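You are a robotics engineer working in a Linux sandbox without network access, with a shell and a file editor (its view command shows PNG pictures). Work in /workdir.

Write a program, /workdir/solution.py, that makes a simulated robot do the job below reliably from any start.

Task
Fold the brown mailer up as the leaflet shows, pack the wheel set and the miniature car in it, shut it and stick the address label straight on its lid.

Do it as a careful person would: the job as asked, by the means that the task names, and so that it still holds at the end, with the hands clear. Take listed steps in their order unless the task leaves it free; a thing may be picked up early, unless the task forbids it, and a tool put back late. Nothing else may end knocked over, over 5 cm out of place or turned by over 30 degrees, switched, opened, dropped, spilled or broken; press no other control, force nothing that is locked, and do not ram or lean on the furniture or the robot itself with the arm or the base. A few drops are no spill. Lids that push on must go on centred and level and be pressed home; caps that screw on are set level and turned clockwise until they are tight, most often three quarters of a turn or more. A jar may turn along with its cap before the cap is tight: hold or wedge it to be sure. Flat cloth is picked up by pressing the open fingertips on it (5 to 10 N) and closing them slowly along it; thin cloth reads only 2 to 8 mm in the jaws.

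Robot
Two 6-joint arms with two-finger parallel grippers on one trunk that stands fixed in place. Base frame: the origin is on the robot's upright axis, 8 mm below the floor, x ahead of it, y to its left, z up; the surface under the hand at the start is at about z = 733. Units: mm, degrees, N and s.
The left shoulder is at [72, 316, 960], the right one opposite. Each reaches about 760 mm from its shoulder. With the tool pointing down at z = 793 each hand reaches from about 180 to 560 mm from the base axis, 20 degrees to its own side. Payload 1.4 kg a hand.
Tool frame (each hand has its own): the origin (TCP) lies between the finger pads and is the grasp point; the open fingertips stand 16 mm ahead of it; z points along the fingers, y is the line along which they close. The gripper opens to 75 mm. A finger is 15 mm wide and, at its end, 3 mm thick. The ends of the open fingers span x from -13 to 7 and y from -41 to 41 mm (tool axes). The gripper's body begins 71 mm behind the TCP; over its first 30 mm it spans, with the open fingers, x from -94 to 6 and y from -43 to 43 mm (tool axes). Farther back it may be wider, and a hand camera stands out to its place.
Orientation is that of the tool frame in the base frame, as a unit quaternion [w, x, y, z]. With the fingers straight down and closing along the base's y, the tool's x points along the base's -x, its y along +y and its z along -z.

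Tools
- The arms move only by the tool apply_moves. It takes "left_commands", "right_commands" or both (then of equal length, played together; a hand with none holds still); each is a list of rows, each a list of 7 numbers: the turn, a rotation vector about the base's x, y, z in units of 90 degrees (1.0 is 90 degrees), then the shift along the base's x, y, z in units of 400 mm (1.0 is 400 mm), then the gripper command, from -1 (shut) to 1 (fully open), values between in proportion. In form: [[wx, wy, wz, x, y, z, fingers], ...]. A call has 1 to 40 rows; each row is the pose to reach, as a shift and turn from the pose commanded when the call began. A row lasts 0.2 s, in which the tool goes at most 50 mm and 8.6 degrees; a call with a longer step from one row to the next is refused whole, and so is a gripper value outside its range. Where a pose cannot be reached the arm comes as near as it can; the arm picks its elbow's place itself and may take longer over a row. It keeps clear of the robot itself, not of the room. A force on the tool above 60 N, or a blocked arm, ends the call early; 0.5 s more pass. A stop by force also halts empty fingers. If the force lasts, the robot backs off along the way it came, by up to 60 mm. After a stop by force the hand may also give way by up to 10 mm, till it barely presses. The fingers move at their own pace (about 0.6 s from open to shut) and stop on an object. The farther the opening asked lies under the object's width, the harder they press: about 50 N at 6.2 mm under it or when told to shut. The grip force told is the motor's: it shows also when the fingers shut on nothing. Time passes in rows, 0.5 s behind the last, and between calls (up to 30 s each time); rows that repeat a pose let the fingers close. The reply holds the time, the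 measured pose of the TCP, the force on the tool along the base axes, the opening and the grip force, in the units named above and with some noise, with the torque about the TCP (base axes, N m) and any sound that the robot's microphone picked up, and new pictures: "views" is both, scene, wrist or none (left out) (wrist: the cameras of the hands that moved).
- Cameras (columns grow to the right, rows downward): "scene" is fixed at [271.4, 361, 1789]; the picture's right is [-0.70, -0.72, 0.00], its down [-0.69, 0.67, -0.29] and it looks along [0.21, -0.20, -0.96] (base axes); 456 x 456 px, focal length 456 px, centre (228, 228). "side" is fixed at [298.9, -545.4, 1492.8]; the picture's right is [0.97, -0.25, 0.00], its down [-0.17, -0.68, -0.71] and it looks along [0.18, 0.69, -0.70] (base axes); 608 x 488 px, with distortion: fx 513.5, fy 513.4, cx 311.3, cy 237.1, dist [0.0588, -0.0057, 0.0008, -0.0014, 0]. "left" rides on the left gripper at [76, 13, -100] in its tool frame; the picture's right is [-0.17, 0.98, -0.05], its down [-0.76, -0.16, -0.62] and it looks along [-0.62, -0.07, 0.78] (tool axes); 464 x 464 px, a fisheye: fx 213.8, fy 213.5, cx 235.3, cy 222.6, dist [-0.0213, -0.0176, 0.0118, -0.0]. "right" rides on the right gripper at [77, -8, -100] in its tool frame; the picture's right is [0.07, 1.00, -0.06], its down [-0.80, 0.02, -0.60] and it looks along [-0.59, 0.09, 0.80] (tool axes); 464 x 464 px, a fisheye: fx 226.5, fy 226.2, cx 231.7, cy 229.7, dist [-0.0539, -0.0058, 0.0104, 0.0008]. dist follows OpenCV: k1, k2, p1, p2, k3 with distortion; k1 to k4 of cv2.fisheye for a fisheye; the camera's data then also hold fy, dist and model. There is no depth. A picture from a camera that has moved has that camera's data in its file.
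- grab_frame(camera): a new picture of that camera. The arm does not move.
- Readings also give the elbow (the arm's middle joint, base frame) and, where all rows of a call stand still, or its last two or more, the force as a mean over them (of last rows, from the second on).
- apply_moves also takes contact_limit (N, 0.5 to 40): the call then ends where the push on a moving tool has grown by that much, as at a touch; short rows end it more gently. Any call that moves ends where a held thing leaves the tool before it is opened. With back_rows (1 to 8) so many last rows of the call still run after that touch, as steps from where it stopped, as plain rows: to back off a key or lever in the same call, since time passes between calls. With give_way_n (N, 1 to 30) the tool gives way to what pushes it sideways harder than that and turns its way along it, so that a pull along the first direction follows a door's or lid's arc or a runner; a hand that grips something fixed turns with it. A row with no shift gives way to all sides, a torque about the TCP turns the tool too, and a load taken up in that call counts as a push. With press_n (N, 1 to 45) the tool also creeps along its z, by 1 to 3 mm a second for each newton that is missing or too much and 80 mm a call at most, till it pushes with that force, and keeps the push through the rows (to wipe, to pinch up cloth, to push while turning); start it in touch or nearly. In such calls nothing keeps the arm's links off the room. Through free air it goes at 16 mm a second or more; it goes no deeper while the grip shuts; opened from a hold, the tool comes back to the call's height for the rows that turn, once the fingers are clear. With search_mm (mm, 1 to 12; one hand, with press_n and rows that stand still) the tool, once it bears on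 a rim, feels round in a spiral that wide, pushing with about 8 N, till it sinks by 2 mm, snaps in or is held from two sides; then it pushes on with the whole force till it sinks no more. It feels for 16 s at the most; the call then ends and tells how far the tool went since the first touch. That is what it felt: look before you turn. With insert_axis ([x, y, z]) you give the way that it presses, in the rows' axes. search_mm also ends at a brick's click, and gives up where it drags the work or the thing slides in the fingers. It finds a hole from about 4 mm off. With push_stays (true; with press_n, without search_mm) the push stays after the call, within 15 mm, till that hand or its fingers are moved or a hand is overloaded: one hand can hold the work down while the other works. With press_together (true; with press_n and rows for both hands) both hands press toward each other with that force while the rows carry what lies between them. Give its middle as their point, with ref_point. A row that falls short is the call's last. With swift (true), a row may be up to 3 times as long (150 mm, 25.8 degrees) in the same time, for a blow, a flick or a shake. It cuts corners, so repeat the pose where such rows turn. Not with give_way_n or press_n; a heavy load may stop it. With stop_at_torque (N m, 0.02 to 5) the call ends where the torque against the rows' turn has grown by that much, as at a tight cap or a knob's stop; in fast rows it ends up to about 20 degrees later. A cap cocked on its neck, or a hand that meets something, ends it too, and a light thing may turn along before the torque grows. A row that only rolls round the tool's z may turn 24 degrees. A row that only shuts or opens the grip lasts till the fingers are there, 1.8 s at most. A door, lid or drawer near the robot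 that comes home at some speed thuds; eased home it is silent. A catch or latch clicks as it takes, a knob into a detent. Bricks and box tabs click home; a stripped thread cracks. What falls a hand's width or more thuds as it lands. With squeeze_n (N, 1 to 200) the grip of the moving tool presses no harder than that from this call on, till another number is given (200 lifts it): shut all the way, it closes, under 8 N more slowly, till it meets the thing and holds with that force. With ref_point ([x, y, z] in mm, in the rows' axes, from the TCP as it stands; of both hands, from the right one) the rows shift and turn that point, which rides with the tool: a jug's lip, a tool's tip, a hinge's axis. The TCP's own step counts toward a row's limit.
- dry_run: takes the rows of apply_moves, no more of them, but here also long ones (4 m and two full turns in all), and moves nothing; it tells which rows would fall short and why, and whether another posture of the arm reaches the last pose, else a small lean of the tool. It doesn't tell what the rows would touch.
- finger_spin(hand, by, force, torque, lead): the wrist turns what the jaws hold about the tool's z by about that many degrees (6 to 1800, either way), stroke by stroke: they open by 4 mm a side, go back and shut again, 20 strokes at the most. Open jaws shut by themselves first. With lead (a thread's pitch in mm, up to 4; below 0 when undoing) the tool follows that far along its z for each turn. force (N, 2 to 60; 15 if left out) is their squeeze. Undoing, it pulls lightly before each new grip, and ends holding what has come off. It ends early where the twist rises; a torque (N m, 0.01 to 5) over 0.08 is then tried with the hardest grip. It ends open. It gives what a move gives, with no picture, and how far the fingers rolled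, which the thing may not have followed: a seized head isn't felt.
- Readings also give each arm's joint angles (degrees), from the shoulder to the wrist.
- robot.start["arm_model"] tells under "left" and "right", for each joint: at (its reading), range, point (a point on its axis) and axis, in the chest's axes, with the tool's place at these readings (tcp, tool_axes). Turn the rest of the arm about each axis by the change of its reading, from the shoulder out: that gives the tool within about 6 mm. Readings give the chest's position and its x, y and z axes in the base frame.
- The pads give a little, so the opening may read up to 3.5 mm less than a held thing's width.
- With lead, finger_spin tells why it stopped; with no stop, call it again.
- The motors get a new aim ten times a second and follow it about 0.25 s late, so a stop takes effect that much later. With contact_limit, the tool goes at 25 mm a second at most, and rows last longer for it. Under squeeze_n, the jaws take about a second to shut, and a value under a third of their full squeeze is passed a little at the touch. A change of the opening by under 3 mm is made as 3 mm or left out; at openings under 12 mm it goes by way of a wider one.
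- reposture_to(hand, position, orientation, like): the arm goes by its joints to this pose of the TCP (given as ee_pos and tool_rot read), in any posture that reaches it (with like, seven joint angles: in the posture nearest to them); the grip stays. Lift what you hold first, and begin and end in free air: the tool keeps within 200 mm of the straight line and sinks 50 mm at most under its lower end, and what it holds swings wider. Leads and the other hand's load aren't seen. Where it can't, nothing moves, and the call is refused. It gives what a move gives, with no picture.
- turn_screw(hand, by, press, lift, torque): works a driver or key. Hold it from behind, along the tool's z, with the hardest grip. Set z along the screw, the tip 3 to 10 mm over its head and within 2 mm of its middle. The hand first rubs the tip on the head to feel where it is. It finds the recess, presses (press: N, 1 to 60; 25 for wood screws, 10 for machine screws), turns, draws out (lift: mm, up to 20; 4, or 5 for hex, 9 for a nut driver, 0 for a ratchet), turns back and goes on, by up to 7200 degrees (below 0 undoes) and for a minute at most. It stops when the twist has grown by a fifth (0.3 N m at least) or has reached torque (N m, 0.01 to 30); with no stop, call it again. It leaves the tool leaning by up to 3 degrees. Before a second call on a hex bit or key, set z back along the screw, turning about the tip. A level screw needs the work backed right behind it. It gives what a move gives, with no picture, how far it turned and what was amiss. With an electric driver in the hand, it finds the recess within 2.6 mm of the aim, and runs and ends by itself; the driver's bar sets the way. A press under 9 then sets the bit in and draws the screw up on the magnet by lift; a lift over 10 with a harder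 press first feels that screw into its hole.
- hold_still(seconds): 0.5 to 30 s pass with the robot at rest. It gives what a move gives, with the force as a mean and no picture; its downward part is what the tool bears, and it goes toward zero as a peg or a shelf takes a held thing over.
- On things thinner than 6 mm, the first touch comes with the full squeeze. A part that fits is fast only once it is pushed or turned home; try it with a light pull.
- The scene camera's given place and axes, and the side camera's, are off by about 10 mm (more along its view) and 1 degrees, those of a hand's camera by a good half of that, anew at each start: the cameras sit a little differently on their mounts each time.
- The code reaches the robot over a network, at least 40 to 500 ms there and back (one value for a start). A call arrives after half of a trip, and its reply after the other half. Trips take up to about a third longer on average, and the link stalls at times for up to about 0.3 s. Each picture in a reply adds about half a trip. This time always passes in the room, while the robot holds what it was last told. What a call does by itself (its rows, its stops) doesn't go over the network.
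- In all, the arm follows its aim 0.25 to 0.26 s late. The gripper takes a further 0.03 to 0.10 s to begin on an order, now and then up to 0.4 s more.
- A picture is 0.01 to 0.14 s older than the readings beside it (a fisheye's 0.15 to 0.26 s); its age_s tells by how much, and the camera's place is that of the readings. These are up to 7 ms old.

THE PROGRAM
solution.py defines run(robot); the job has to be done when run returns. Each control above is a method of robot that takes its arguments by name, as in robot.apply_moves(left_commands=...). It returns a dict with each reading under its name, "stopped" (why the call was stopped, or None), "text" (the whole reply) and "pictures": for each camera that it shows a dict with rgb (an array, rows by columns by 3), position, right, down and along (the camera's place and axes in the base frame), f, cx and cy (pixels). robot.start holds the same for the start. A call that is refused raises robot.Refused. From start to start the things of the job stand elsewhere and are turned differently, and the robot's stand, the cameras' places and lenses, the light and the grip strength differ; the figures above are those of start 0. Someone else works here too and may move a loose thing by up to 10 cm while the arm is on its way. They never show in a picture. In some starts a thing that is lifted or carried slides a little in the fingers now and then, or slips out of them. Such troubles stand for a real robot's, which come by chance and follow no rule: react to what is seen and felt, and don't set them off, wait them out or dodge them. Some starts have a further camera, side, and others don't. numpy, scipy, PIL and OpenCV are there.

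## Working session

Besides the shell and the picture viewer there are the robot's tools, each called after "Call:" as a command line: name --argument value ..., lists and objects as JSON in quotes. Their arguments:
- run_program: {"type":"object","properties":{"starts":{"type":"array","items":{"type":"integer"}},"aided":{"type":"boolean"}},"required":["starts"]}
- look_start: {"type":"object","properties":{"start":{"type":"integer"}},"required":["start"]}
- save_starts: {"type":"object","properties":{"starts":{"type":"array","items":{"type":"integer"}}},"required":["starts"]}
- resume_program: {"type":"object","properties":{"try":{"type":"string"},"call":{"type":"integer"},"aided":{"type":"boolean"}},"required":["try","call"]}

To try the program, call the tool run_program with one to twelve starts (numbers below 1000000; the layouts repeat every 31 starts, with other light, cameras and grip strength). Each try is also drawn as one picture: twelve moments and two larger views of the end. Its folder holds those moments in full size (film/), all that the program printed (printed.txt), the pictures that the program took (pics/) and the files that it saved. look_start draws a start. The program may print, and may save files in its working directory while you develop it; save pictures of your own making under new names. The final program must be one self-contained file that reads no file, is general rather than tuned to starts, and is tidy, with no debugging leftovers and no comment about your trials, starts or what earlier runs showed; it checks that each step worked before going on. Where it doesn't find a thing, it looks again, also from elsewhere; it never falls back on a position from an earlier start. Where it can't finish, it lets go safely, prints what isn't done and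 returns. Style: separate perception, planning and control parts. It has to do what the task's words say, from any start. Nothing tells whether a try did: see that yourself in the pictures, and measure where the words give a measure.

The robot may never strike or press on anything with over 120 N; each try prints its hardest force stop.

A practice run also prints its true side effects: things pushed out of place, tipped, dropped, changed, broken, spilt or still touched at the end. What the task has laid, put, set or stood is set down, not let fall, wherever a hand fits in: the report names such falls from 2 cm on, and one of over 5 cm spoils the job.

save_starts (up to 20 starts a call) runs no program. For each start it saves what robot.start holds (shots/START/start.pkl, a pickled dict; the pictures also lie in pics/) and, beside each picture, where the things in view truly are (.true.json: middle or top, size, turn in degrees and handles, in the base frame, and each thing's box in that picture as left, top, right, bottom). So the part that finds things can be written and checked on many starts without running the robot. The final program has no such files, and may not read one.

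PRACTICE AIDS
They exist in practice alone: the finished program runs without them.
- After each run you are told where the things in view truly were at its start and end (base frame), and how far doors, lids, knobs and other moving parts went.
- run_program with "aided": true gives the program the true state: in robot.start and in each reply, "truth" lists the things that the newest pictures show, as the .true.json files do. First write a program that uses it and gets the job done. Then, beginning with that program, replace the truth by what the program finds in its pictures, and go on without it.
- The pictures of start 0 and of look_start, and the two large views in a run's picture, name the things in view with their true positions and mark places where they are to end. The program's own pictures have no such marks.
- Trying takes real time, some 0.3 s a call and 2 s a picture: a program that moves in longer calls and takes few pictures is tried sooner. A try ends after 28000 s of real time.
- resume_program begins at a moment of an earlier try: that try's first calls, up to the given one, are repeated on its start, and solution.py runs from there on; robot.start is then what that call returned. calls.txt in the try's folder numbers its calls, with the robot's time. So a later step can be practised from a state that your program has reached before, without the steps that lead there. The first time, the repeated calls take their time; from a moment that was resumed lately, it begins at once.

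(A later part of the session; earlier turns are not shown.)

```bash
cd /workdir && wc -l src/*.py && cat src/70_job.py
```

```text
   121 src/10_geometry.py
   137 src/20_arm.py
   114 src/30_mailer.py
    38 src/35_things.py
    93 src/40_camera.py
   140 src/42_fit.py
   103 src/44_track.py
   120 src/46_site.py
    64 src/50_paths.py
   292 src/52_folds.py
   138 src/54_goods.py
   170 src/56_stations.py
   188 src/60_control.py
   590 src/70_job.py
    37 src/base0.py
    93 src/dev.py
    33 src/kin0.py
  2471 total


# =====================================================================================================
# The job: looking and moving
# =====================================================================================================

class Worker:
    """Knows the arms and what has been seen so far; looks at things and plays moves."""

    def __init__(self, robot):
        self.robot, self.arms = robot, Arms(robot)
        self.calibration, self.palettes = Calibration(), {}
        self.mailer, self.table, self.goods = None, None, {}
        self.hold, self.pinch = None, None

    @property
    def table_height(self):
        return self.mailer.pose.p[2] if self.mailer else USUAL_TABLE_HEIGHT

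    def play(self, moves, frame=None):
        for move in moves:
            self.arms.move({move.hand: [step.within(frame or self.mailer.pose) for step in move.steps]}, **move.options)
            if self.arms[move.hand].tip.gap(self.arms[move.hand].aim)[0] > 25:
                raise Mishap('the %s hand did not get to its place' % move.hand)

    def reserve(self, moves):
        return min(self.arms[move.hand].errors.reserves(self.mailer.pose @ step.pose).min() for move in moves for step in move.steps)

    def retire(self, *hands):
        self.arms.move({hand: [Step(resting(hand, self.table_height), 0)] for hand in hands}, FAST)

    def let_go(self, hand, height=95, grip=None):
        """Eases off, opens to the given width and rises to that height over the table."""
        pose = self.arms[hand].aim
        self.arms.move({hand: [pose, Step(pose, grip)]}, SLOW, rest=2 if grip else 0, squeeze_n=FULL_SQUEEZE)
        if pose.p[2] < self.table_height + height:
            self.arms.move({hand: [Pose((*pose.p[:2], self.table_height + height), pose.R)]}, BRISK)

    def take_hold(self, moves):
        """Holds the mailer in this way, unless it is held so already."""
        if self.hold is not moves:
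            self.release_hold()
            self.play(moves)
            self.hold = moves

    def release_hold(self, height=95):
        """A hand that presses rises to that height; one that grips opens and leaves the way it came."""
        hold, self.hold = self.hold, None
        if hold and any('squeeze_n' in move.options for move in hold):
            way_in = hold[0].steps + hold[1].steps
            self.let_go(hold[0].hand, 0, way_in[0].grip)
            self.play([Move(hold[0].hand, way_in[::-1], BRISK)])
        elif hold:
            self.let_go(hold[0].hand, height)

    @staticmethod
    def tries(complaint, count=3):
        yield from range(count)
        raise Failure(complaint)

    @contextmanager
    def guarded(self):
        """After a mishap both hands come clear, so that the step can be looked at and tried again."""
        try:
            yield
        except Mishap as mishap:
            print('Backing off:', mishap)
            self.come_clear()

    def come_clear(self):
        """Both hands stop pushing where they are, open, rise (over the lid, if it is in their way home) and retire."""
        self.hold = None
        lid_in_the_way = self.mailer and abs(wrap(self.mailer.pose.yaw - FACING)) > 40
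        with suppress(Mishap):
            self.arms.move({hand: [self.arms[hand].tip] for hand in HANDS}, SLOW)
        for hand in HANDS:
            with suppress(Mishap):
                has_label = hand == RIGHT and self.pinch
                self.let_go(hand, 260 if lid_in_the_way else 130, None if has_label else min(OPEN, self.arms[hand].width + 25))
        for hand in HANDS + HANDS[:1]:
            with suppress(Mishap):
                self.retire(hand)
                self.arms.settle(hand)

    def look(self, views):
        """Takes the hands to these poses and gives their pictures."""
        if any(self.arms[hand].in_doubt for hand in views):
            self.arms.move({hand: [pose] for hand, pose in views.items()}, FAST)
            for hand in views:
                self.arms.settle(hand)
        reply = self.arms.move({hand: [Step(pose, 0)] for hand, pose in views.items()}, FAST, rest=2, views='wrist')
        return [self.picture(hand, reply) for hand in views]

    def picture(self, hand, reply=None):
        if not reply or hand not in reply['pictures']:
            reply = self.robot.grab_frame(camera=hand)
        return Picture(reply['pictures'][hand], self.arms[hand])

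    def look_down_at(self, hand, target, distance, lean=15):
        homeward = unit((arm_foot(hand) - target)[:2])
        return self.look({hand: viewing(self.arms[hand].errors, target, distance, homeward, -lean * homeward)})[0]

    def inspect(self, hands, target, expected=None, spread=25):
        """Measures the mailer anew; the panels in `expected` have been bent to about these angles."""
        expected = expected or {}
        before = {name: int(self.mailer.angles.get(name, 0)) for name in expected}
        ranges = {name: (min(before[name], angle - spread), max(before[name], angle + spread)) for name, angle in expected.items()}
        leans = ((-18, 28), (4, 46)) if expected else ((-15, 28),)
        guess, fits = self.mailer.folded(expected), []
        for attempt in self.tries('the mailer could not be made out', 4):
            pictures = []
            for ahead, aside in leans:
                pictures += self.look({hand: viewing(self.arms[hand].errors, guess.pose @ target, 210 + 20 * attempt, -X,
                                                     (ahead - 6 * attempt, (aside - 4 * attempt) * SIDE[hand])) for hand in hands})
            fits.append(self.fit(pictures, guess, ranges))
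            best = max(fits, key=lambda fit: fit.agreement)
            if best.good and (best.agreement > 0.62 - 0.06 * attempt or not guess.angles):
                self.mailer = best.mailer
                return self.mailer.angles
            guess = Mailer(best.mailer.pose, guess.angles)

    def fit(self, pictures, expected, ranges):
        return MailerFit(pictures, self.palettes, expected, ranges)

    def sight_blank(self, picture):
        """A sighting of the flat blank, near where it is thought to be or else anywhere; None if it doesn't show."""
        for search in (False, True) if picture.hand in self.palettes else (True,):
            blank = search_blank(picture, self.table_height) if search else self.mailer
            palette = self.palettes.get(picture.hand) or Palette(picture, blank)
            sighting = Sighting(picture, palette, blank)
            if sighting.good:
                self.palettes[picture.hand], self.mailer = palette, blank
                return sighting
        return None

    def find_blank(self):
        for hand, x, y in ((RIGHT, 440, 20), (LEFT, 460, 180), (RIGHT, 420, -160), (LEFT, 560, 60)):
            self.retire(OTHER[hand])
            if self.sight_blank(self.look_down_at(hand, vec(x, y, self.table_height), 300)):
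                return
        raise Failure('the flat mailer was not found')

    def calibrate(self, views, distance):
        """Looks at the flat blank from many sides; this tells the errors of the arms and where it lies."""
        for _ in self.tries('the pictures of the flat mailer do not agree'):
            pictures, sightings = [], []
            for hand in (RIGHT, LEFT):
                self.retire(OTHER[hand])
                for view in calibration_views(self.arms[hand].errors, self.mailer, views, distance):
                    with self.guarded():
                        pictures += self.look({hand: view})
                        sightings.append(self.sight_blank(pictures[-1]))
            shift = self.calibration.add(self.mailer.pose, [sighting for sighting in sightings if sighting])
            if shift:
                break
            self.find_blank()
        self.mailer = Mailer(self.calibration.places[-1])
        for hand in HANDS:
            self.arms[hand].recalibrate(self.calibration.errors[hand])
        for picture in pictures:
            picture.pose = picture.posture.camera_pose(self.calibration.errors[picture.hand])
        for thing in [self.table, self.table.feeder, *self.goods.values()] if self.table else ():
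            thing.pose = shift @ thing.pose
        return pictures

    def locate_feeder(self, near):
        for attempt in self.tries('the label feeder was not found', 4):
            spot = near + ((0, 0, 0), (0, 0, 0), (80, -120, 0), (-60, -150, 0))[attempt]
            picture = self.look_down_at(RIGHT, spot + FEEDER_SIZE[2] * Z, 200 if attempt else 170)
            feeder, score = search_feeder([picture], self.palettes, spot, 260)
            if score > 0.45:
                return feeder

    def locate_label(self):
        for attempt in self.tries('there is no label on the feeder'):
            self.table.feeder = self.locate_feeder(self.table.feeder.pose.p)
            guess = self.table.feeder.pose @ Pose(LABEL_ON_FEEDER)
            label, share = fit_label(self.look_down_at(RIGHT, guess.p, 90 + 30 * attempt, 0), guess)
            if share > 0.5:
                return label

    def sight_label(self, expected):
        """The label against its place on the lid, or None; seen from over the middle, a bend doesn't seem a skew."""
        for view in islice((view for view in LABEL_VIEWS if self.arms.can_reach(LEFT, self.mailer.pose @ view)), 3):
            picture, = self.look({LEFT: self.mailer.pose @ view})
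            fit = self.fit([picture], self.mailer, {})
            place = (fit.mailer if fit.good else self.mailer).pose @ LABEL_PLACE
            label, share = fit_label(picture, place @ expected)
            print('label', difference(place @ expected, label), share)
            if share > 0.55:
                return place.inverse() @ label
        return None

    def locate_good(self, name):
        """Looks closely at where a good was last seen, and round the left of the table if it isn't there."""
        spots = [self.table.pose @ spot for spot in ((130, -150, 0), (360, -150, 0), (130, -400, 0), (360, -400, 0), (200, -600, 0))]
        spots = ([self.goods[name].pose.p] if name in self.goods else []) + spots
        for _ in self.tries('the %s was not found' % name, len(spots)):
            spot = spots.pop(0)
            height = 280 if np.linalg.norm(spot - self.mailer.pose.p) < 240 and self.mailer.angles else 170
            good = find_good(name, self.look_down_at(LEFT, spot, height), self.palettes[LEFT], self.table, spot, 250)
            if good:
                self.goods[name] = good
                if np.linalg.norm(good.pose.p - spot) < 60:
                    return good
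                spots.insert(0, good.pose.p)


# =====================================================================================================
# The job: its steps
# =====================================================================================================

class Job(Worker):
    def __init__(self, robot):
        super().__init__(robot)
        self.loads, self.stations = {}, {}

    def survey(self):
        self.find_blank()
        pictures = self.calibrate(FIRST_VIEWS, 250)
        pictures.append(self.look_down_at(LEFT, self.mailer.pose.p + (40, 300, 0), 260))
        feeder = self.locate_feeder(search_feeder(pictures, self.palettes, self.mailer.pose.p + (60, -350, 0), 320)[0].pose.p)
        self.table = find_table(pictures, self.palettes, self.mailer, feeder)
        self.plan()
        for name in PACKING_PLACES:
            for picture in pictures[::-1]:
                good = find_good(name, picture, self.palettes[picture.hand], self.table, self.table.pose @ (230, -250, 0), 330)
                if good:
                    self.goods[name] = good
                    break
            else:
                self.locate_good(name)

    def plan(self):
        places = [level_pose(x, y, self.table_height, yaw) @ LABEL_PLACE for x, y, yaw in ((430, 80, FACING), (460, 140, FACING + 10))]
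        self.loads = workloads(plan_pinch(self.arms[RIGHT].errors, self.table.feeder.pose @ Pose(LABEL_ON_FEEDER), places))
        self.stations = plan_stations(self.loads, self.table)

    def others(self, name):
        return [good for other, good in self.goods.items() if other != name]

    def pick_up(self, name):
        """Takes a good in the left hand and lifts it a little."""
        reserve = JOINT_RESERVE
        for _ in self.tries('the %s could not be picked up' % name, 6):
            good = self.locate_good(name)
            grasp = plan_grasp(self.arms[LEFT].errors, good, self.others(name), reserve)
            with self.guarded():
                if not grasp:
                    self.play(rake(good), Pose())
                    continue
                self.play(take_good(grasp), Pose())
                if self.arms[LEFT].width > 0.5 * good.size[1]:
                    self.arms.move({LEFT: [grasp.pose.shifted(15 * Z)]}, SLOW, carrying=True)
                    return grasp
                self.let_go(LEFT, grip=grasp.opening)
            reserve += 1

    def carry(self, grasp, path, goal):
        """Carries the held good along a path and sets it down; where the way is barred, it is put back."""
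        try:
            self.arms.move({LEFT: path}, BRISK, carrying=True)
        except Mishap:
            goal = grasp.pose
            aloft = [Pose((*pose.p[:2], self.table_height + 95), pose.R) for pose in (self.arms[LEFT].tip, goal)]
            self.arms.move({LEFT: aloft + [goal.shifted(20 * Z)]}, BRISK, carrying=True)
        if self.arms[LEFT].width < 10:
            raise Mishap('the hand is empty')
        self.play(set_good_down(goal, self.arms[LEFT].width), Pose())

    def swept(self, route=()):
        """Where on the table the mailer or a hand will pass."""
        hulls = [self.stations[name] @ load.hull[load.hull[:, 2] < 35] for name, load in self.loads.items()]
        return cKDTree(np.vstack([pose @ (scale * FLAT_OUTLINE) for pose in route for scale in (1, 0.4)] + hulls)[:, :2])

    def parked(self, name, swept, grasp=None):
        return plan_parking(self.arms[LEFT].errors, self.goods[name], self.others(name), swept, self.table, grasp)

    def park(self, name, grasp, swept):
        parked = self.parked(name, swept, grasp)
        with self.guarded():
            self.carry(grasp, [pose.shifted(28 * Z) for pose in (grasp.pose, parked.pose @ grasp.hold)], parked.pose @ grasp.hold)
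            self.goods[name] = parked

    def clear_the_way(self, route):
        """Sets aside the goods that lie in the way, if there is a better place for them."""
        def room(good):
            return swept.query(good.footprint()[:, :2])[0].min()

        swept = self.swept(route)
        for _ in range(4):
            blocking = [name for name, good in self.goods.items() if room(good) < min(14, room(self.parked(name, swept)) - 8)]
            if not blocking:
                return
            name = min(blocking, key=lambda name: np.linalg.norm(self.goods[name].pose.p - arm_foot(LEFT)))
            self.retire(RIGHT)
            self.park(name, self.pick_up(name), swept)
            self.locate_good(name)

    def is_at(self, station, lenience):
        """Whether the mailer stands about as well as at a station."""
        load, goal = self.loads[station], self.stations[station]
        goal.p[2] = self.table_height
        return (np.all(self.mailer.pose.gap(goal) < vec(15, 4) * lenience)
                or load.cost(self.mailer.pose, self.table) < load.cost(goal, self.table) + 2 * lenience)

    def slide_blank(self):
        lenience = 1.0
        for _ in self.tries('the flat mailer could not be slid into place', 12):
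            if self.is_at('long walls', lenience):
                break
            lenience += 0.5 * self.is_at('long walls', 3)
            strokes = plan_strokes(self.mailer.pose, self.stations['long walls'], self.table)
            self.clear_the_way([pose for _, route in strokes for pose in route])
            with self.guarded():
                self.stroke(*strokes[0])
            self.inspect(HANDS, BALANCE_POINT)
        self.clear_the_way([self.mailer.pose])
        self.calibrate(WORKING_VIEWS, 210)

    def stroke(self, cage, route):
        """The fingertips feel for the table and then barely press on it, so that they slide freely."""
        def both(speed, *stops, **options):
            paths = {hand: [cage.step(hand, pose, felt[hand] + w, *more) for pose, w, *more in stops] for hand in HANDS}
            return self.arms.move(paths, speed, **options)

        def feel():
            return {hand: np.clip(self.arms[hand].tip.p[2] - self.table_height, -8, 6) for hand in HANDS}

        def strayed(pose):
            return np.any(self.mailer.pose.gap(pose) > vec(25, 12))

        self.inspect(HANDS, BALANCE_POINT)
        if strayed(route[0]):
            return
        pose, felt = self.mailer.pose, dict.fromkeys(HANDS, 0.0)
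        both(FAST, (pose, 100, 10), (pose, 30, 10))
        both(SLOW, (pose, 0, 10), (pose, -4, 10, 3), rest=2)
        felt = feel()
        both(CREEP, (pose, -4, 10), (pose, -4, 0), rest=1)
        for start in range(1, len(route), 5):
            poses, felt = route[start:start + 5], feel()
            reply, pose = both(SLOW, *[(pose, -4, 0) for pose in poses], rest=2, views='wrist'), poses[-1]
            fit = self.fit([self.picture(hand, reply) for hand in HANDS], Mailer(pose), {})
            self.mailer = fit.mailer if fit.good else Mailer(pose)
            if strayed(pose) or not fit.good:
                break
        both(SLOW, (pose, 2, 3), (pose, 20, 5))
        both(FAST, (pose, 120, 10))

    def prise_up(self, hand, panel, name, target, hold=None):
        for _ in self.tries('the %s could not be bent up' % name, 4):
            if self.mailer.angles.get(name, 0) > 8:
                return
            with self.guarded():
                if hold:
                    self.take_hold(hold)
                self.inspect([hand], target)
                self.play(prise(hand, panel))
            self.inspect([hand], target, {name: 16}, spread=16)

    def prise_edges(self):
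        for usual, panel, target in ((LEFT, 'flap', (0, 150, 0)), (RIGHT, 'front', (0, -40, 0))):
            hand = max((usual, OTHER[usual]), key=lambda hand: min(self.reserve(prise(hand, panel)), -3))
            self.retire(OTHER[hand])
            self.prise_up(hand, panel, panel, target)

    def fold_back_wall(self):
        self.play([beside_long_wall(LEFT)])
        for attempt in self.tries('the back wall does not stay up', 4):
            with self.guarded():
                if self.mailer.angles.get('back', 0) < 55:
                    self.take_hold(HOLD_FOR_LID)
                    self.inspect([LEFT], (0, 150, 0))
                    self.play(take_flap() + swing_lid())
                    self.release_hold(12)
                self.take_hold(HOLD_FOR_BACK_WALL)
                self.play(set_back_wall(1 + 0.3 * attempt))
                self.release_hold()
            angle = self.inspect(HANDS, (0, 50, 40), {'back': 88, 'lid': 0, 'flap': -10, 'left back ear': -25, 'right back ear': -25})['back']
            self.play([beside_long_wall(LEFT)])
            if angle > 85 - attempt:
                return

    def fold_front_wall(self):
        self.play([beside_long_wall(RIGHT)])
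        for attempt in self.tries('the front wall does not stay up', 4):
            with self.guarded():
                self.take_hold(HOLD_FOR_FRONT_WALL)
                self.play(set_front_wall(1 + 0.3 * attempt))
            if self.inspect([RIGHT], (0, -110, 20), {'front': 88, 'left front ear': -25, 'right front ear': -25})['front'] > 85 - attempt:
                return

    def bring_to(self, station, lenience=1.0):
        """Slides the box by its front wall; tells whether that was needed."""
        goal = self.stations[station]
        for attempt in self.tries('the mailer could not be moved into place', 5):
            if self.is_at(station, lenience + attempt / 3):
                return attempt > 0
            with self.guarded():
                self.release_hold()
                self.retire(RIGHT)
                if self.mailer.angles.get('flap', 0) > 30:
                    self.play([beside_end(LEFT)])
                self.take_hold(GRIP_FOR_TURNING)
                held = GRIP_FOR_TURNING[-1].steps[-1]
                self.arms.move({LEFT: [held.within(self.mailer.pose.toward(goal, k / 8)) for k in range(1, 9)]}, BRISK, rest=1)
                self.mailer = Mailer(goal, self.mailer.angles)
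                self.release_hold()
            self.inspect(HANDS, (0, 0, 30))

    def fold_ears(self, hand, hold):
        target = (60 * END[hand], 0, 20)
        self.prise_up(hand, 'inner', hand + ' inner', (100 * END[hand], 0, 10), hold)
        for _ in self.tries('the %s ears do not stay in' % hand):
            loose = [wall for wall in ('back', 'front') if self.mailer.angles['%s %s ear' % (hand, wall)] < 60]
            if not loose:
                return
            self.bring_to(hand, 3)
            with self.guarded():
                self.take_hold(hold)
                for wall in loose:
                    self.play(fold_ear(hand, wall))
            self.inspect([hand], target, {'%s %s ear' % (hand, wall): 95 for wall in loose}, spread=10)

    def fold_left_ears(self):
        self.bring_to(LEFT)
        self.play([beside_end(LEFT)])
        self.fold_ears(LEFT, HOLD_FOR_EARS)
        self.take_hold(HOLD_FOR_EARS)
        self.play(draw_walls_in(LEFT) + [beside_end(LEFT)])

    def roll_left_wall(self):
        self.lock_end_wall(LEFT, HOLD_FOR_ROLLING)

    def fold_right_ears(self):
        self.bring_to(RIGHT)
        self.release_hold()
        self.play([beside_end(RIGHT)])
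        self.fold_ears(RIGHT, HOLD_BY_LEFT_WALL)

    def roll_right_wall(self):
        self.lock_end_wall(RIGHT, HOLD_BY_LEFT_WALL)

    def lock_end_wall(self, hand, hold):
        panels = [hand + ' ' + panel for panel in ('outer', 'top', 'inner')]
        for _ in self.tries('the %s end wall does not lock' % hand, 4):
            if self.mailer.angles.get(panels[0], 0) > 80:
                return
            self.bring_to(hand, 3)
            self.arms.sounds = ''
            with self.guarded():
                self.take_hold(hold)
                self.inspect([hand], (100 * END[hand], 0, 10))
                self.play(roll_end_wall(hand, lying=self.mailer.angles.get(panels[0], 0) < 25))
                self.press_tabs_home(hand)
                self.play(leave_end_wall(hand))
            if 'click' in self.arms.sounds:
                self.mailer = self.mailer.folded(dict.fromkeys(panels + [hand + ' front ear', hand + ' back ear'], 90))
                self.inspect([hand], (70 * END[hand], 0, 20))
            else:
                self.inspect([hand], (100 * END[hand], 0, 20), dict(zip(panels, (52, 36, 68))), 20)

    def press_tabs_home(self, hand):
        for attempt, forces in enumerate(((30, 44), (36, 50), (50,))):
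            self.play((square_end_wall(hand) if attempt else []) + squeeze_end_wall(hand))
            if self.arms[hand].width < 2 * CARD:
                return
            for up in range(2, 15, 2):
                if self.arms[hand].width > 10.2:
                    self.play(ease_end_wall(hand, up))
            for force in forces:
                self.play(press_end_wall(hand, force))
                if 'click' in self.arms.sounds:
                    return

    def pack(self):
        self.release_hold()
        self.bring_to('packing')
        self.retire(RIGHT)
        for _ in self.tries('the goods could not be packed', 8):
            self.inspect([LEFT], (-20, 0, 20))
            if self.bring_to('packing', 3):
                self.retire(RIGHT)
            picture, = self.look({LEFT: self.mailer.pose @ pointing((55, -15, 135), -X, (-10, -12))})
            outside = [name for name in PACKING_PLACES if not shows_inside(name, picture, self.palettes[LEFT], self.mailer)]
            self.play([beside_end(LEFT)])
            if not outside:
                return
            self.goods = {name: self.goods[name] for name in outside if name in self.goods}
            self.pack_good(outside[0])

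    def pack_good(self, name):
        grasp, box = self.pick_up(name), self.mailer.pose
        if grasp.lean < PACKING_LEAN:
            return self.park(name, grasp, self.swept())
        inside = packing_pose(name, grasp)
        with self.guarded():
            self.carry(grasp, [box @ pose for pose in way_into_box(box.inverse() @ grasp.pose, inside)], box @ inside)

    def crease_lid(self):
        """Bends the tuck flap and the wings square to the upright lid."""
        bent = {'lid': 0, 'flap': 0}
        for _ in self.tries('the flap and the wings do not stay bent', 8):
            angles = self.inspect(HANDS, (0, 0, 60), bent)
            slack = [hand for hand in HANDS if angles.get(hand + ' wing', 0) < 80]
            if angles['flap'] < 50:
                hand, moves, bent = LEFT, crease_flap(self.mailer.lid_lean, angles['flap']), {'lid': 0, 'flap': 75}
            elif slack:
                hand, moves, bent = slack[0], crease_wing(slack[0]), {'lid': 0, slack[0] + ' wing': 92}
            else:
                return
            self.bring_to('packing', 3)
            with self.guarded():
                self.play([beside_end(hand), beside_end(OTHER[hand])])
                self.take_hold(HOLD_BY_FRONT_WALL[OTHER[hand]])
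                self.play(moves)
                self.release_hold()

    def shut(self):
        self.bring_to('closing')
        for _ in self.tries('the lid does not stay shut', 4):
            with self.guarded():
                self.retire(RIGHT)
                self.play(shut_lid(self.mailer.lid_lean))
                self.let_go(LEFT, 150)
            if self.inspect(HANDS, (0, 0, 40), {'lid': 90, 'flap': 90})['lid'] > 84:
                return

    def stick_label(self):
        """Holds the label square over the lid, lays it down and pins its far end."""
        for _ in self.tries('the label could not be taken from the feeder'):
            if not self.pinch:
                self.peel_label()
            self.inspect([LEFT], (0, 0, 40))
            place = self.mailer.pose @ LABEL_PLACE
            if self.square_label(place):
                return self.play(self.pinch.lay() + PIN_LABEL, place)
            self.pinch = None

    def peel_label(self):
        self.retire(LEFT)
        label = self.locate_label()
        pinch = plan_pinch(self.arms[RIGHT].errors, label, [self.mailer.pose @ LABEL_PLACE])
        self.play(pinch.peel(), label)
        self.pinch = pinch

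    def square_label(self, place):
        """Tells whether the label is in the fingers."""
        for attempt in range(4):
            self.play(self.pinch.show(), place)
            seen = self.sight_label(self.pinch.shown)
            if not seen:
                return attempt > 0
            if self.pinch.correct(seen) < 1:
                break
        return True

    def smooth_label(self):
        place, pinch, self.pinch = self.mailer.pose @ LABEL_PLACE, self.pinch, None
        self.play(pinch.leave() if pinch else [], place)
        self.let_go(LEFT)
        self.retire(RIGHT)
        self.play(SMOOTH_LABEL, place)
        seen = self.sight_label(Pose())
        if not seen or abs(seen.yaw) > 4:
            raise Failure('the label does not lie straight on the lid')

    STEPS = {survey: 'finding the things', slide_blank: 'laying the flat mailer out', prise_edges: 'lifting its edges',
             fold_back_wall: 'the back wall', fold_front_wall: 'the front wall', fold_left_ears: 'the left ears',
             roll_left_wall: 'the left end wall', fold_right_ears: 'the right ears', roll_right_wall: 'the right end wall',
             pack: 'packing the goods', crease_lid: 'bending the flap and the wings', shut: 'shutting the lid',
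             stick_label: 'sticking the label on', smooth_label: 'smoothing the label down straight'}

    def do(self, step):
        for _ in self.tries('the arms were stopped again and again'):
            with self.guarded():
                return step(self)


def run(robot):
    job = Job(robot)
    undone = dict(Job.STEPS)
    try:
        for step in Job.STEPS:
            job.do(step)
            del undone[step]
    except Failure as failure:
        print('Stopped: %s. Not done: %s.' % (failure, ', '.join(undone.values())))
    job.come_clear()
```

```bash
cd /workdir && cat src/60_control.py && cat exp/g.py && cat mk.sh && cat o.sh
```

```text
# =====================================================================================================
# Control
# =====================================================================================================

ROW_TIME, MAX_ROWS, ROW_LIMITS = 0.2, 40, (49.0, 8.2)


class Hand:
    """One arm: what it was told and what it reads. Poses are those of the point between the fingertips."""

    def __init__(self, name, reply):
        self.name = name
        self.errors = ArmErrors(name)
        self.heading, self.torque = np.zeros(6), np.zeros(6)
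        self.read(reply)
        self.halt(Step(self.reading, min(self.width, OPEN)))
        self.in_doubt = False

    def read(self, reply):
        w, x, y, z = reply[self.name + '_tool_rot']
        self.reading = Pose(reply[self.name + '_ee_pos'], Rotation.from_quat([x, y, z, w]).as_matrix())
        self.q = arm_joints(self.name, self.reading.p, self.reading.R)
        self.width = reply[self.name + '_grip_width']
        self.force = np.array(reply[self.name + '_contact_force'])

    def halt(self, command):
        """A path has ended early, at this command; the next one begins where the fingers are."""
        self.command, self.step, self.torque, self.in_doubt = command.pose, command, np.zeros(6), True
        self.recalibrate(self.errors)

    def recalibrate(self, errors):
        self.errors = errors
        self.step = Step(self.tip, self.step.grip)
        self.aimed_q = self.errors.true_joints(self.aim)

    @property
    def aim(self):
        return self.step.pose

    @property
    def loaded_q(self):
        return self.q - JOINT_GIVE * self.torque

    @property
    def tip(self):
        return self.errors.true_tcp(self.loaded_q, self.heading) @ Pose(TCP_TO_TIP)

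    def halfway(self, start, goal):
        """The middle of a wide turn, on the side on which the wrist can make it."""
        step = start.toward(goal, 0.5)
        q = sum(self.errors.true_joints(self.errors.within_reach(end.pose)) for end in (start, goal)) / 2
        return Step(Pose(step.pose.p, arm_chain(self.name, q)[0].R), step.grip)

    def command_for(self, step):
        """The TCP pose to ask for: each joint is led by its friction and by the torque that the push needs.

        The push is eased where the motors would be overtaxed or the pose that is asked for would lie in the robot's body.
        """
        q = self.errors.true_joints(self.errors.within_reach(step.pose))
        self.heading, self.aimed_q = np.clip(self.heading + (q - self.aimed_q) / 0.4, -1, 1), q
        torque = push_torques(self.name, q, step.pose @ (0, 0, -step.behind), step.push)
        q = q - self.errors.joint_errors(gravity_torques(self.name, q), self.heading) + JOINT_FRICTION * self.heading
        for share in np.linspace(1, 0, 21) / max(np.max(np.abs(torque) / JOINT_STRENGTH), 1):
            self.step, self.torque = step, share * torque
            self.command = arm_chain(self.name, q + self.torque * (JOINT_GIVE + 1 / JOINT_STIFFNESS))[0]
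            if not torque.any() or reserves(self.name, self.command.p, self.command.R)[-1] > 0.6:
                break
        return Step(self.command, step.grip)


class Arms:
    """Plays fingertip paths on one or both arms."""

    def __init__(self, robot):
        self.robot, self.sounds = robot, ''
        self.hands = {name: Hand(name, robot.start) for name in HANDS}

    def __getitem__(self, name):
        return self.hands[name]

    def move(self, paths, speed=BRISK, rest=0, snap=False, **options):
        """paths: for each hand a list of steps or poses; the lists are played in step."""
        for name in paths if snap else ():
            last = self[name].step
            self[name].step = Step(last.pose, paths[name][0].grip, last.push, last.behind)
        origin = {name: Step(hand.command, hand.step.grip) for name, hand in self.hands.items()}
        try:
            goals = [{name: self[name].command_for(steps[name]) for name in paths} for steps in self.sample(paths, speed, rest)]
            return self.follow(origin, goals, **options)
        except (self.robot.Refused, Mishap) as error:
            for name, hand in self.hands.items():
                hand.halt(origin[name])
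            raise Mishap(str(error))

    def follow(self, origin, goals, views=None, carrying=False, **options):
        """Plays commands call by call and keeps `origin` at the last one that the robot took.

        The path goes on after a row that falls a little short, and after card has slipped through the fingers.
        """
        while goals:
            goals = self.within_limits(origin, goals)
            pictures = {'views': views} if views and len(goals) <= MAX_ROWS else {}
            reply = self.robot.apply_moves(**self.rows(origin, goals[:MAX_ROWS]), **options, **pictures)
            self.take(reply)
            stopped, short = reply['stopped'], re.search(r'(\w+) hand out of reach.*short by ([\d.]+)', reply['text'])
            early = re.search(r'row (\d+)', stopped or short[0]) if stopped or short else None
            done = min(int(early[1]) if early else MAX_ROWS, len(goals))
            before = ([dict(origin)] + goals)[done - 1]
            origin.update(goals[done - 1])
            goals = [{**origin, **goal} for goal in goals[done - 1:]] if stopped else goals[done:]
            if stopped:
                origin.update({name: Step(self[name].reading, step.grip) for name, step in origin.items()})
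                if carrying or 'left the tool' not in stopped:
                    raise Mishap(stopped)
            elif short:
                name, missing = short[1], float(short[2])
                origin[name] = origin[name].toward(before[name], missing / max(origin[name].pose.gap(before[name].pose)[0], missing, 1))
                self[name].in_doubt = True
                if missing > 20:
                    raise Mishap(short[0])
        return reply

    def can_reach(self, name, pose):
        """Whether a hand gets there past the robot's body and the other arm."""
        hand = copy(self[name])
        origin = {name: Step(hand.command, hand.step.grip)}
        with suppress(self.robot.Refused, Mishap):
            return 'short by' not in self.robot.dry_run(**self.rows(origin, [{name: hand.command_for(Step(pose, 0))}]))['text']
        return False

    @staticmethod
    def within_limits(origin, goals):
        rows = [origin]
        for goal in goals:
            last = rows[-1]
            count = 1 + int(max(max(np.divide(last[name].pose.gap(goal[name].pose), ROW_LIMITS)) for name in goal))
            rows += [{name: last[name].toward(goal[name], k / count) for name in goal} for k in range(1, count + 1)]
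        return rows[1:]

    def sample(self, paths, speed, rest):
        now = {name: self[name].step for name in paths}
        rows = []
        for index in range(max(map(len, paths.values()))):
            goal = dict(now)
            for name, path in paths.items():
                if index < len(path):
                    step = path[index] if isinstance(path[index], Step) else Step(path[index])
                    goal[name] = Step(step.pose, now[name].grip if step.grip is None else step.grip, step.push, step.behind)
            if max(now[name].pose.gap(goal[name].pose)[1] for name in paths) > 100:
                halfway = {name: self[name].halfway(now[name], goal[name]) for name in paths}
                rows += self.stretch(now, halfway, speed)
                now = halfway
            rows += self.stretch(now, goal, speed)
            now = goal
        return rows + rows[-1:] * rest

    @staticmethod
    def stretch(start, goal, speed):
        limits = (speed * ROW_TIME, min(7.0, speed * ROW_TIME * 0.6), 5.0)
        sizes = [(*start[name].pose.gap(goal[name].pose), np.linalg.norm(goal[name].push - start[name].push)) for name in goal]
        count = max(1, int(np.ceil(np.divide(sizes, limits).max() - 1e-6)))
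        return [{name: start[name].toward(goal[name], k / count) for name in goal} for k in range(1, count + 1)]

    @staticmethod
    def rows(origin, commands):
        def row(start, step):
            return np.r_[turn_vector(step.pose.R @ start.R.T) / 90, (step.pose.p - start.p) / 400,
                         np.clip(2 * step.grip / OPEN - 1, -1, 1)].tolist()

        return {name + '_commands': [row(origin[name].pose, steps[name]) for steps in commands] for name in commands[0]}

    def take(self, reply):
        self.sounds += ''.join(re.findall('heard.*', reply['text']))
        for hand in self.hands.values():
            hand.read(reply)
            hand.in_doubt |= bool(reply['stopped'])

    def settle(self, name):
        """After a stop the commanded pose is known only roughly; in free air it can be set anew."""
        hand = self[name]
        if hand.in_doubt:
            x, y, z, w = Rotation.from_matrix(hand.command.R).as_quat()
            with suppress(self.robot.Refused):
                reply = self.robot.reposture_to(hand=name, position=hand.command.p.tolist(), orientation=[w, x, y, z])
                hand.in_doubt = False
                self.take(reply)

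LONG={'B':'back','F':'front','lid':'lid','flap':'flap'}
for _n,_s in (('left','l'),('right','r')): LONG.update({_s+'be':_n+' back ear',_s+'fe':_n+' front ear',_s+'O':_n+' outer',_s+'T':_n+' top',_s+'I':_n+' inner',_s+'W':_n+' wing'})
USE_TRUTH=False
class DevJob(Job):
    def __init__(s,robot):
        super().__init__(robot); s.ang={}; s.W=Pose(); s.tb=None; s.nfit=0; s.note()
    def note(s):
        T,a=truth_of(s.robot.moved); s.ang.update(a)
        if 'brown mailer' in T: s.tb=true_box(s.robot.moved); s.tilt=T['brown mailer'].get('tilt',0)
    def play(s,moves,frame=None):
        for m in moves:
            before=dict(s.ang); b=s.tb; super().play([m],frame); s.note(); H=s.arms[m.hand]; R=(frame or s.mailer.pose).R.T
            ch=' '.join('%s=%.0f'%(k,v) for k,v in s.ang.items() if abs(v-before.get(k,0))>=2); e=R@(H.tip.p-H.aim.p)
            if b and (s.tb.gap(b)[0]>3 or s.tb.gap(b)[1]>2 or s.tilt>2): ch+=' moved%s t%d'%(difference(b,s.tb)[[0,1,5]].round().astype(int),s.tilt)
            t=truth_of(s.robot.moved)[0].get('address label')
            if t and s.verbose and frame and frame.p[2]>s.table_height+50: ch+=' label%s %.0f t%d'%((frame.inverse()@(s.W@t['centre'])).round().astype(int),t['yaw']+s.W.yaw-frame.yaw,t['tilt'])
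            if (ch and s.verbose) or 'moved' in ch or np.abs(e).max()>10: print('   #%d %s%s e%s F%s w%.0f'%(s.robot.n,m.hand[0],m.steps[-1].pose.p.round().astype(int),e.round().astype(int),(-R@H.force).round().astype(int),H.width),ch)
    def calibrate(s,v,d):
        P=super().calibrate(v,d); s.note()
        if s.tb: s.W=s.mailer.pose@s.tb.inverse(); print('blank',s.mailer.pose.p,'%.0f'%s.mailer.pose.yaw,'off',(s.mailer.pose.p-s.tb.p),'%.1f'%s.W.yaw)
        if not s.table: s.dump('survey',P,s.mailer)
        return P
    def dump(s,name,P,*more):
        Q=[copy(p) for p in P]
        for p in Q: p.rgb=p.rgb.astype(np.uint8); p.tint=p.light=p.clear=None
        with open(name+'.pkl','wb') as f: _P(f).dump((Q,s.palettes,*more))
    def fit(s,P,expected,ranges):
        s.note(); f=super().fit(P,expected,ranges); true=s.tb and Mailer(s.W@s.tb,{LONG[k]:v for k,v in s.ang.items() if abs(v)>=1 or LONG[k] in expected.angles})
        if true: true.pose.p[2]=s.table_height
        s.dump('fit_%03d'%s.robot.n,P,expected,ranges,true)
        if not true: print(' #%d fit %.2f'%(s.robot.n,f.agreement),f.mailer.pose.p[:2],'%.0f'%f.mailer.pose.yaw,*['%s=%.0f'%(k,f.mailer.angles[n]) for k,n in LONG.items() if n in ranges]); return f
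        d=difference(true.pose,f.mailer.pose)[[0,1,5]]; off={k:f.mailer.angles.get(n,0) for k,n in LONG.items() if n in ranges and abs(f.mailer.angles[n])>5 and abs(f.mailer.angles[n]-s.ang.get(k,0))>4 or k in truth_of(s.robot.moved)[1] and k[1:] not in 'TI' and abs(f.mailer.angles.get(n,0)-s.ang.get(k,0))>8}
        if off or np.abs(d).max()>4 or f.agreement<(.6 if expected.angles else .5): print(' #%d fit %.2f'%(s.robot.n,f.agreement),d.round().astype(int),*['%s=%.0f(%.0f)'%(k,v,s.ang.get(k,0)) for k,v in off.items()])
        if USE_TRUTH: f=type('F',(),dict(mailer=Mailer(f.mailer.pose if np.abs(d).max()<3 or not expected.angles else true.pose,true.angles),good=True))
        return f
    def locate_good(s,name):
        g=super().locate_good(name); t=truth_of(s.robot.moved)[0].get(name)
        print(' #%d'%s.robot.n,name[:5],g.pose.p[:2].round(),'%.0f'%g.pose.yaw,g.size[:2].round(),*(('err',(g.pose.p-s.W@t['centre'])[:2],'%.0f'%wrap(g.pose.yaw-t['yaw'],180)) if t else ()))
        return g
    def survey(s):
        super().survey(); t=s.table; print('table',t.pose.p,'%.0f'%t.pose.yaw,t.depth,'feeder',t.feeder.pose.p[:2],'%.0f'%t.feeder.pose.yaw,'stations',*['%d,%d,%.0f:%.0f'%(*p.p[:2],p.yaw,s.loads[n].cost(p,t)) for n,p in s.stations.items()])
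LAST=None
VERBOSE=''.split()
HOLDS=lambda: {**{k:v for k,v in globals().items() if k.startswith(('HOLD_','GRIP_')) and isinstance(v,list)},**HOLD_BY_FRONT_WALL}
@harness
def run(robot):
    name,J=restore(robot); J=J or DevJob(robot); names=[f.__name__ for f in Job.STEPS]
    if name: J.pinch=getattr(J,'pinch',None); J.hold=HOLDS().get(J.hold_name)
    if name=='survey' or name and 'closing' not in J.stations: J.plan()
    for n in names[names.index(name)+1 if name else 0:]:
        J.verbose=n in VERBOSE; J.do(getattr(type(J),n)); J.hold_name=next((k for k,v in HOLDS().items() if v is J.hold),None); checkpoint(robot,n,J)
        if n==LAST: return
    J.come_clear()
#!/bin/bash
cd /workdir; cat src/[0-9]*.py src/dev.py "$@" > solution.py; python3 tools/lint.py
#!/bin/bash
cd /workdir; n=${1:-$(ls -d runs/* | tail -1 | cut -c6-8)}; for d in runs/${n}*; do echo; echo "=== $d"; sed -e 's/^== checkpoint \(.*\) call \([0-9]*\).*/[\1 \2]/' -e '/^calibration/d' -e '/^blank/d' -e 's/File "solution.py", line [0-9]*, in //g' -e 's/  */ /g' $d/out.txt | cut -c1-150 | tail -n ${2:-400}; done
```

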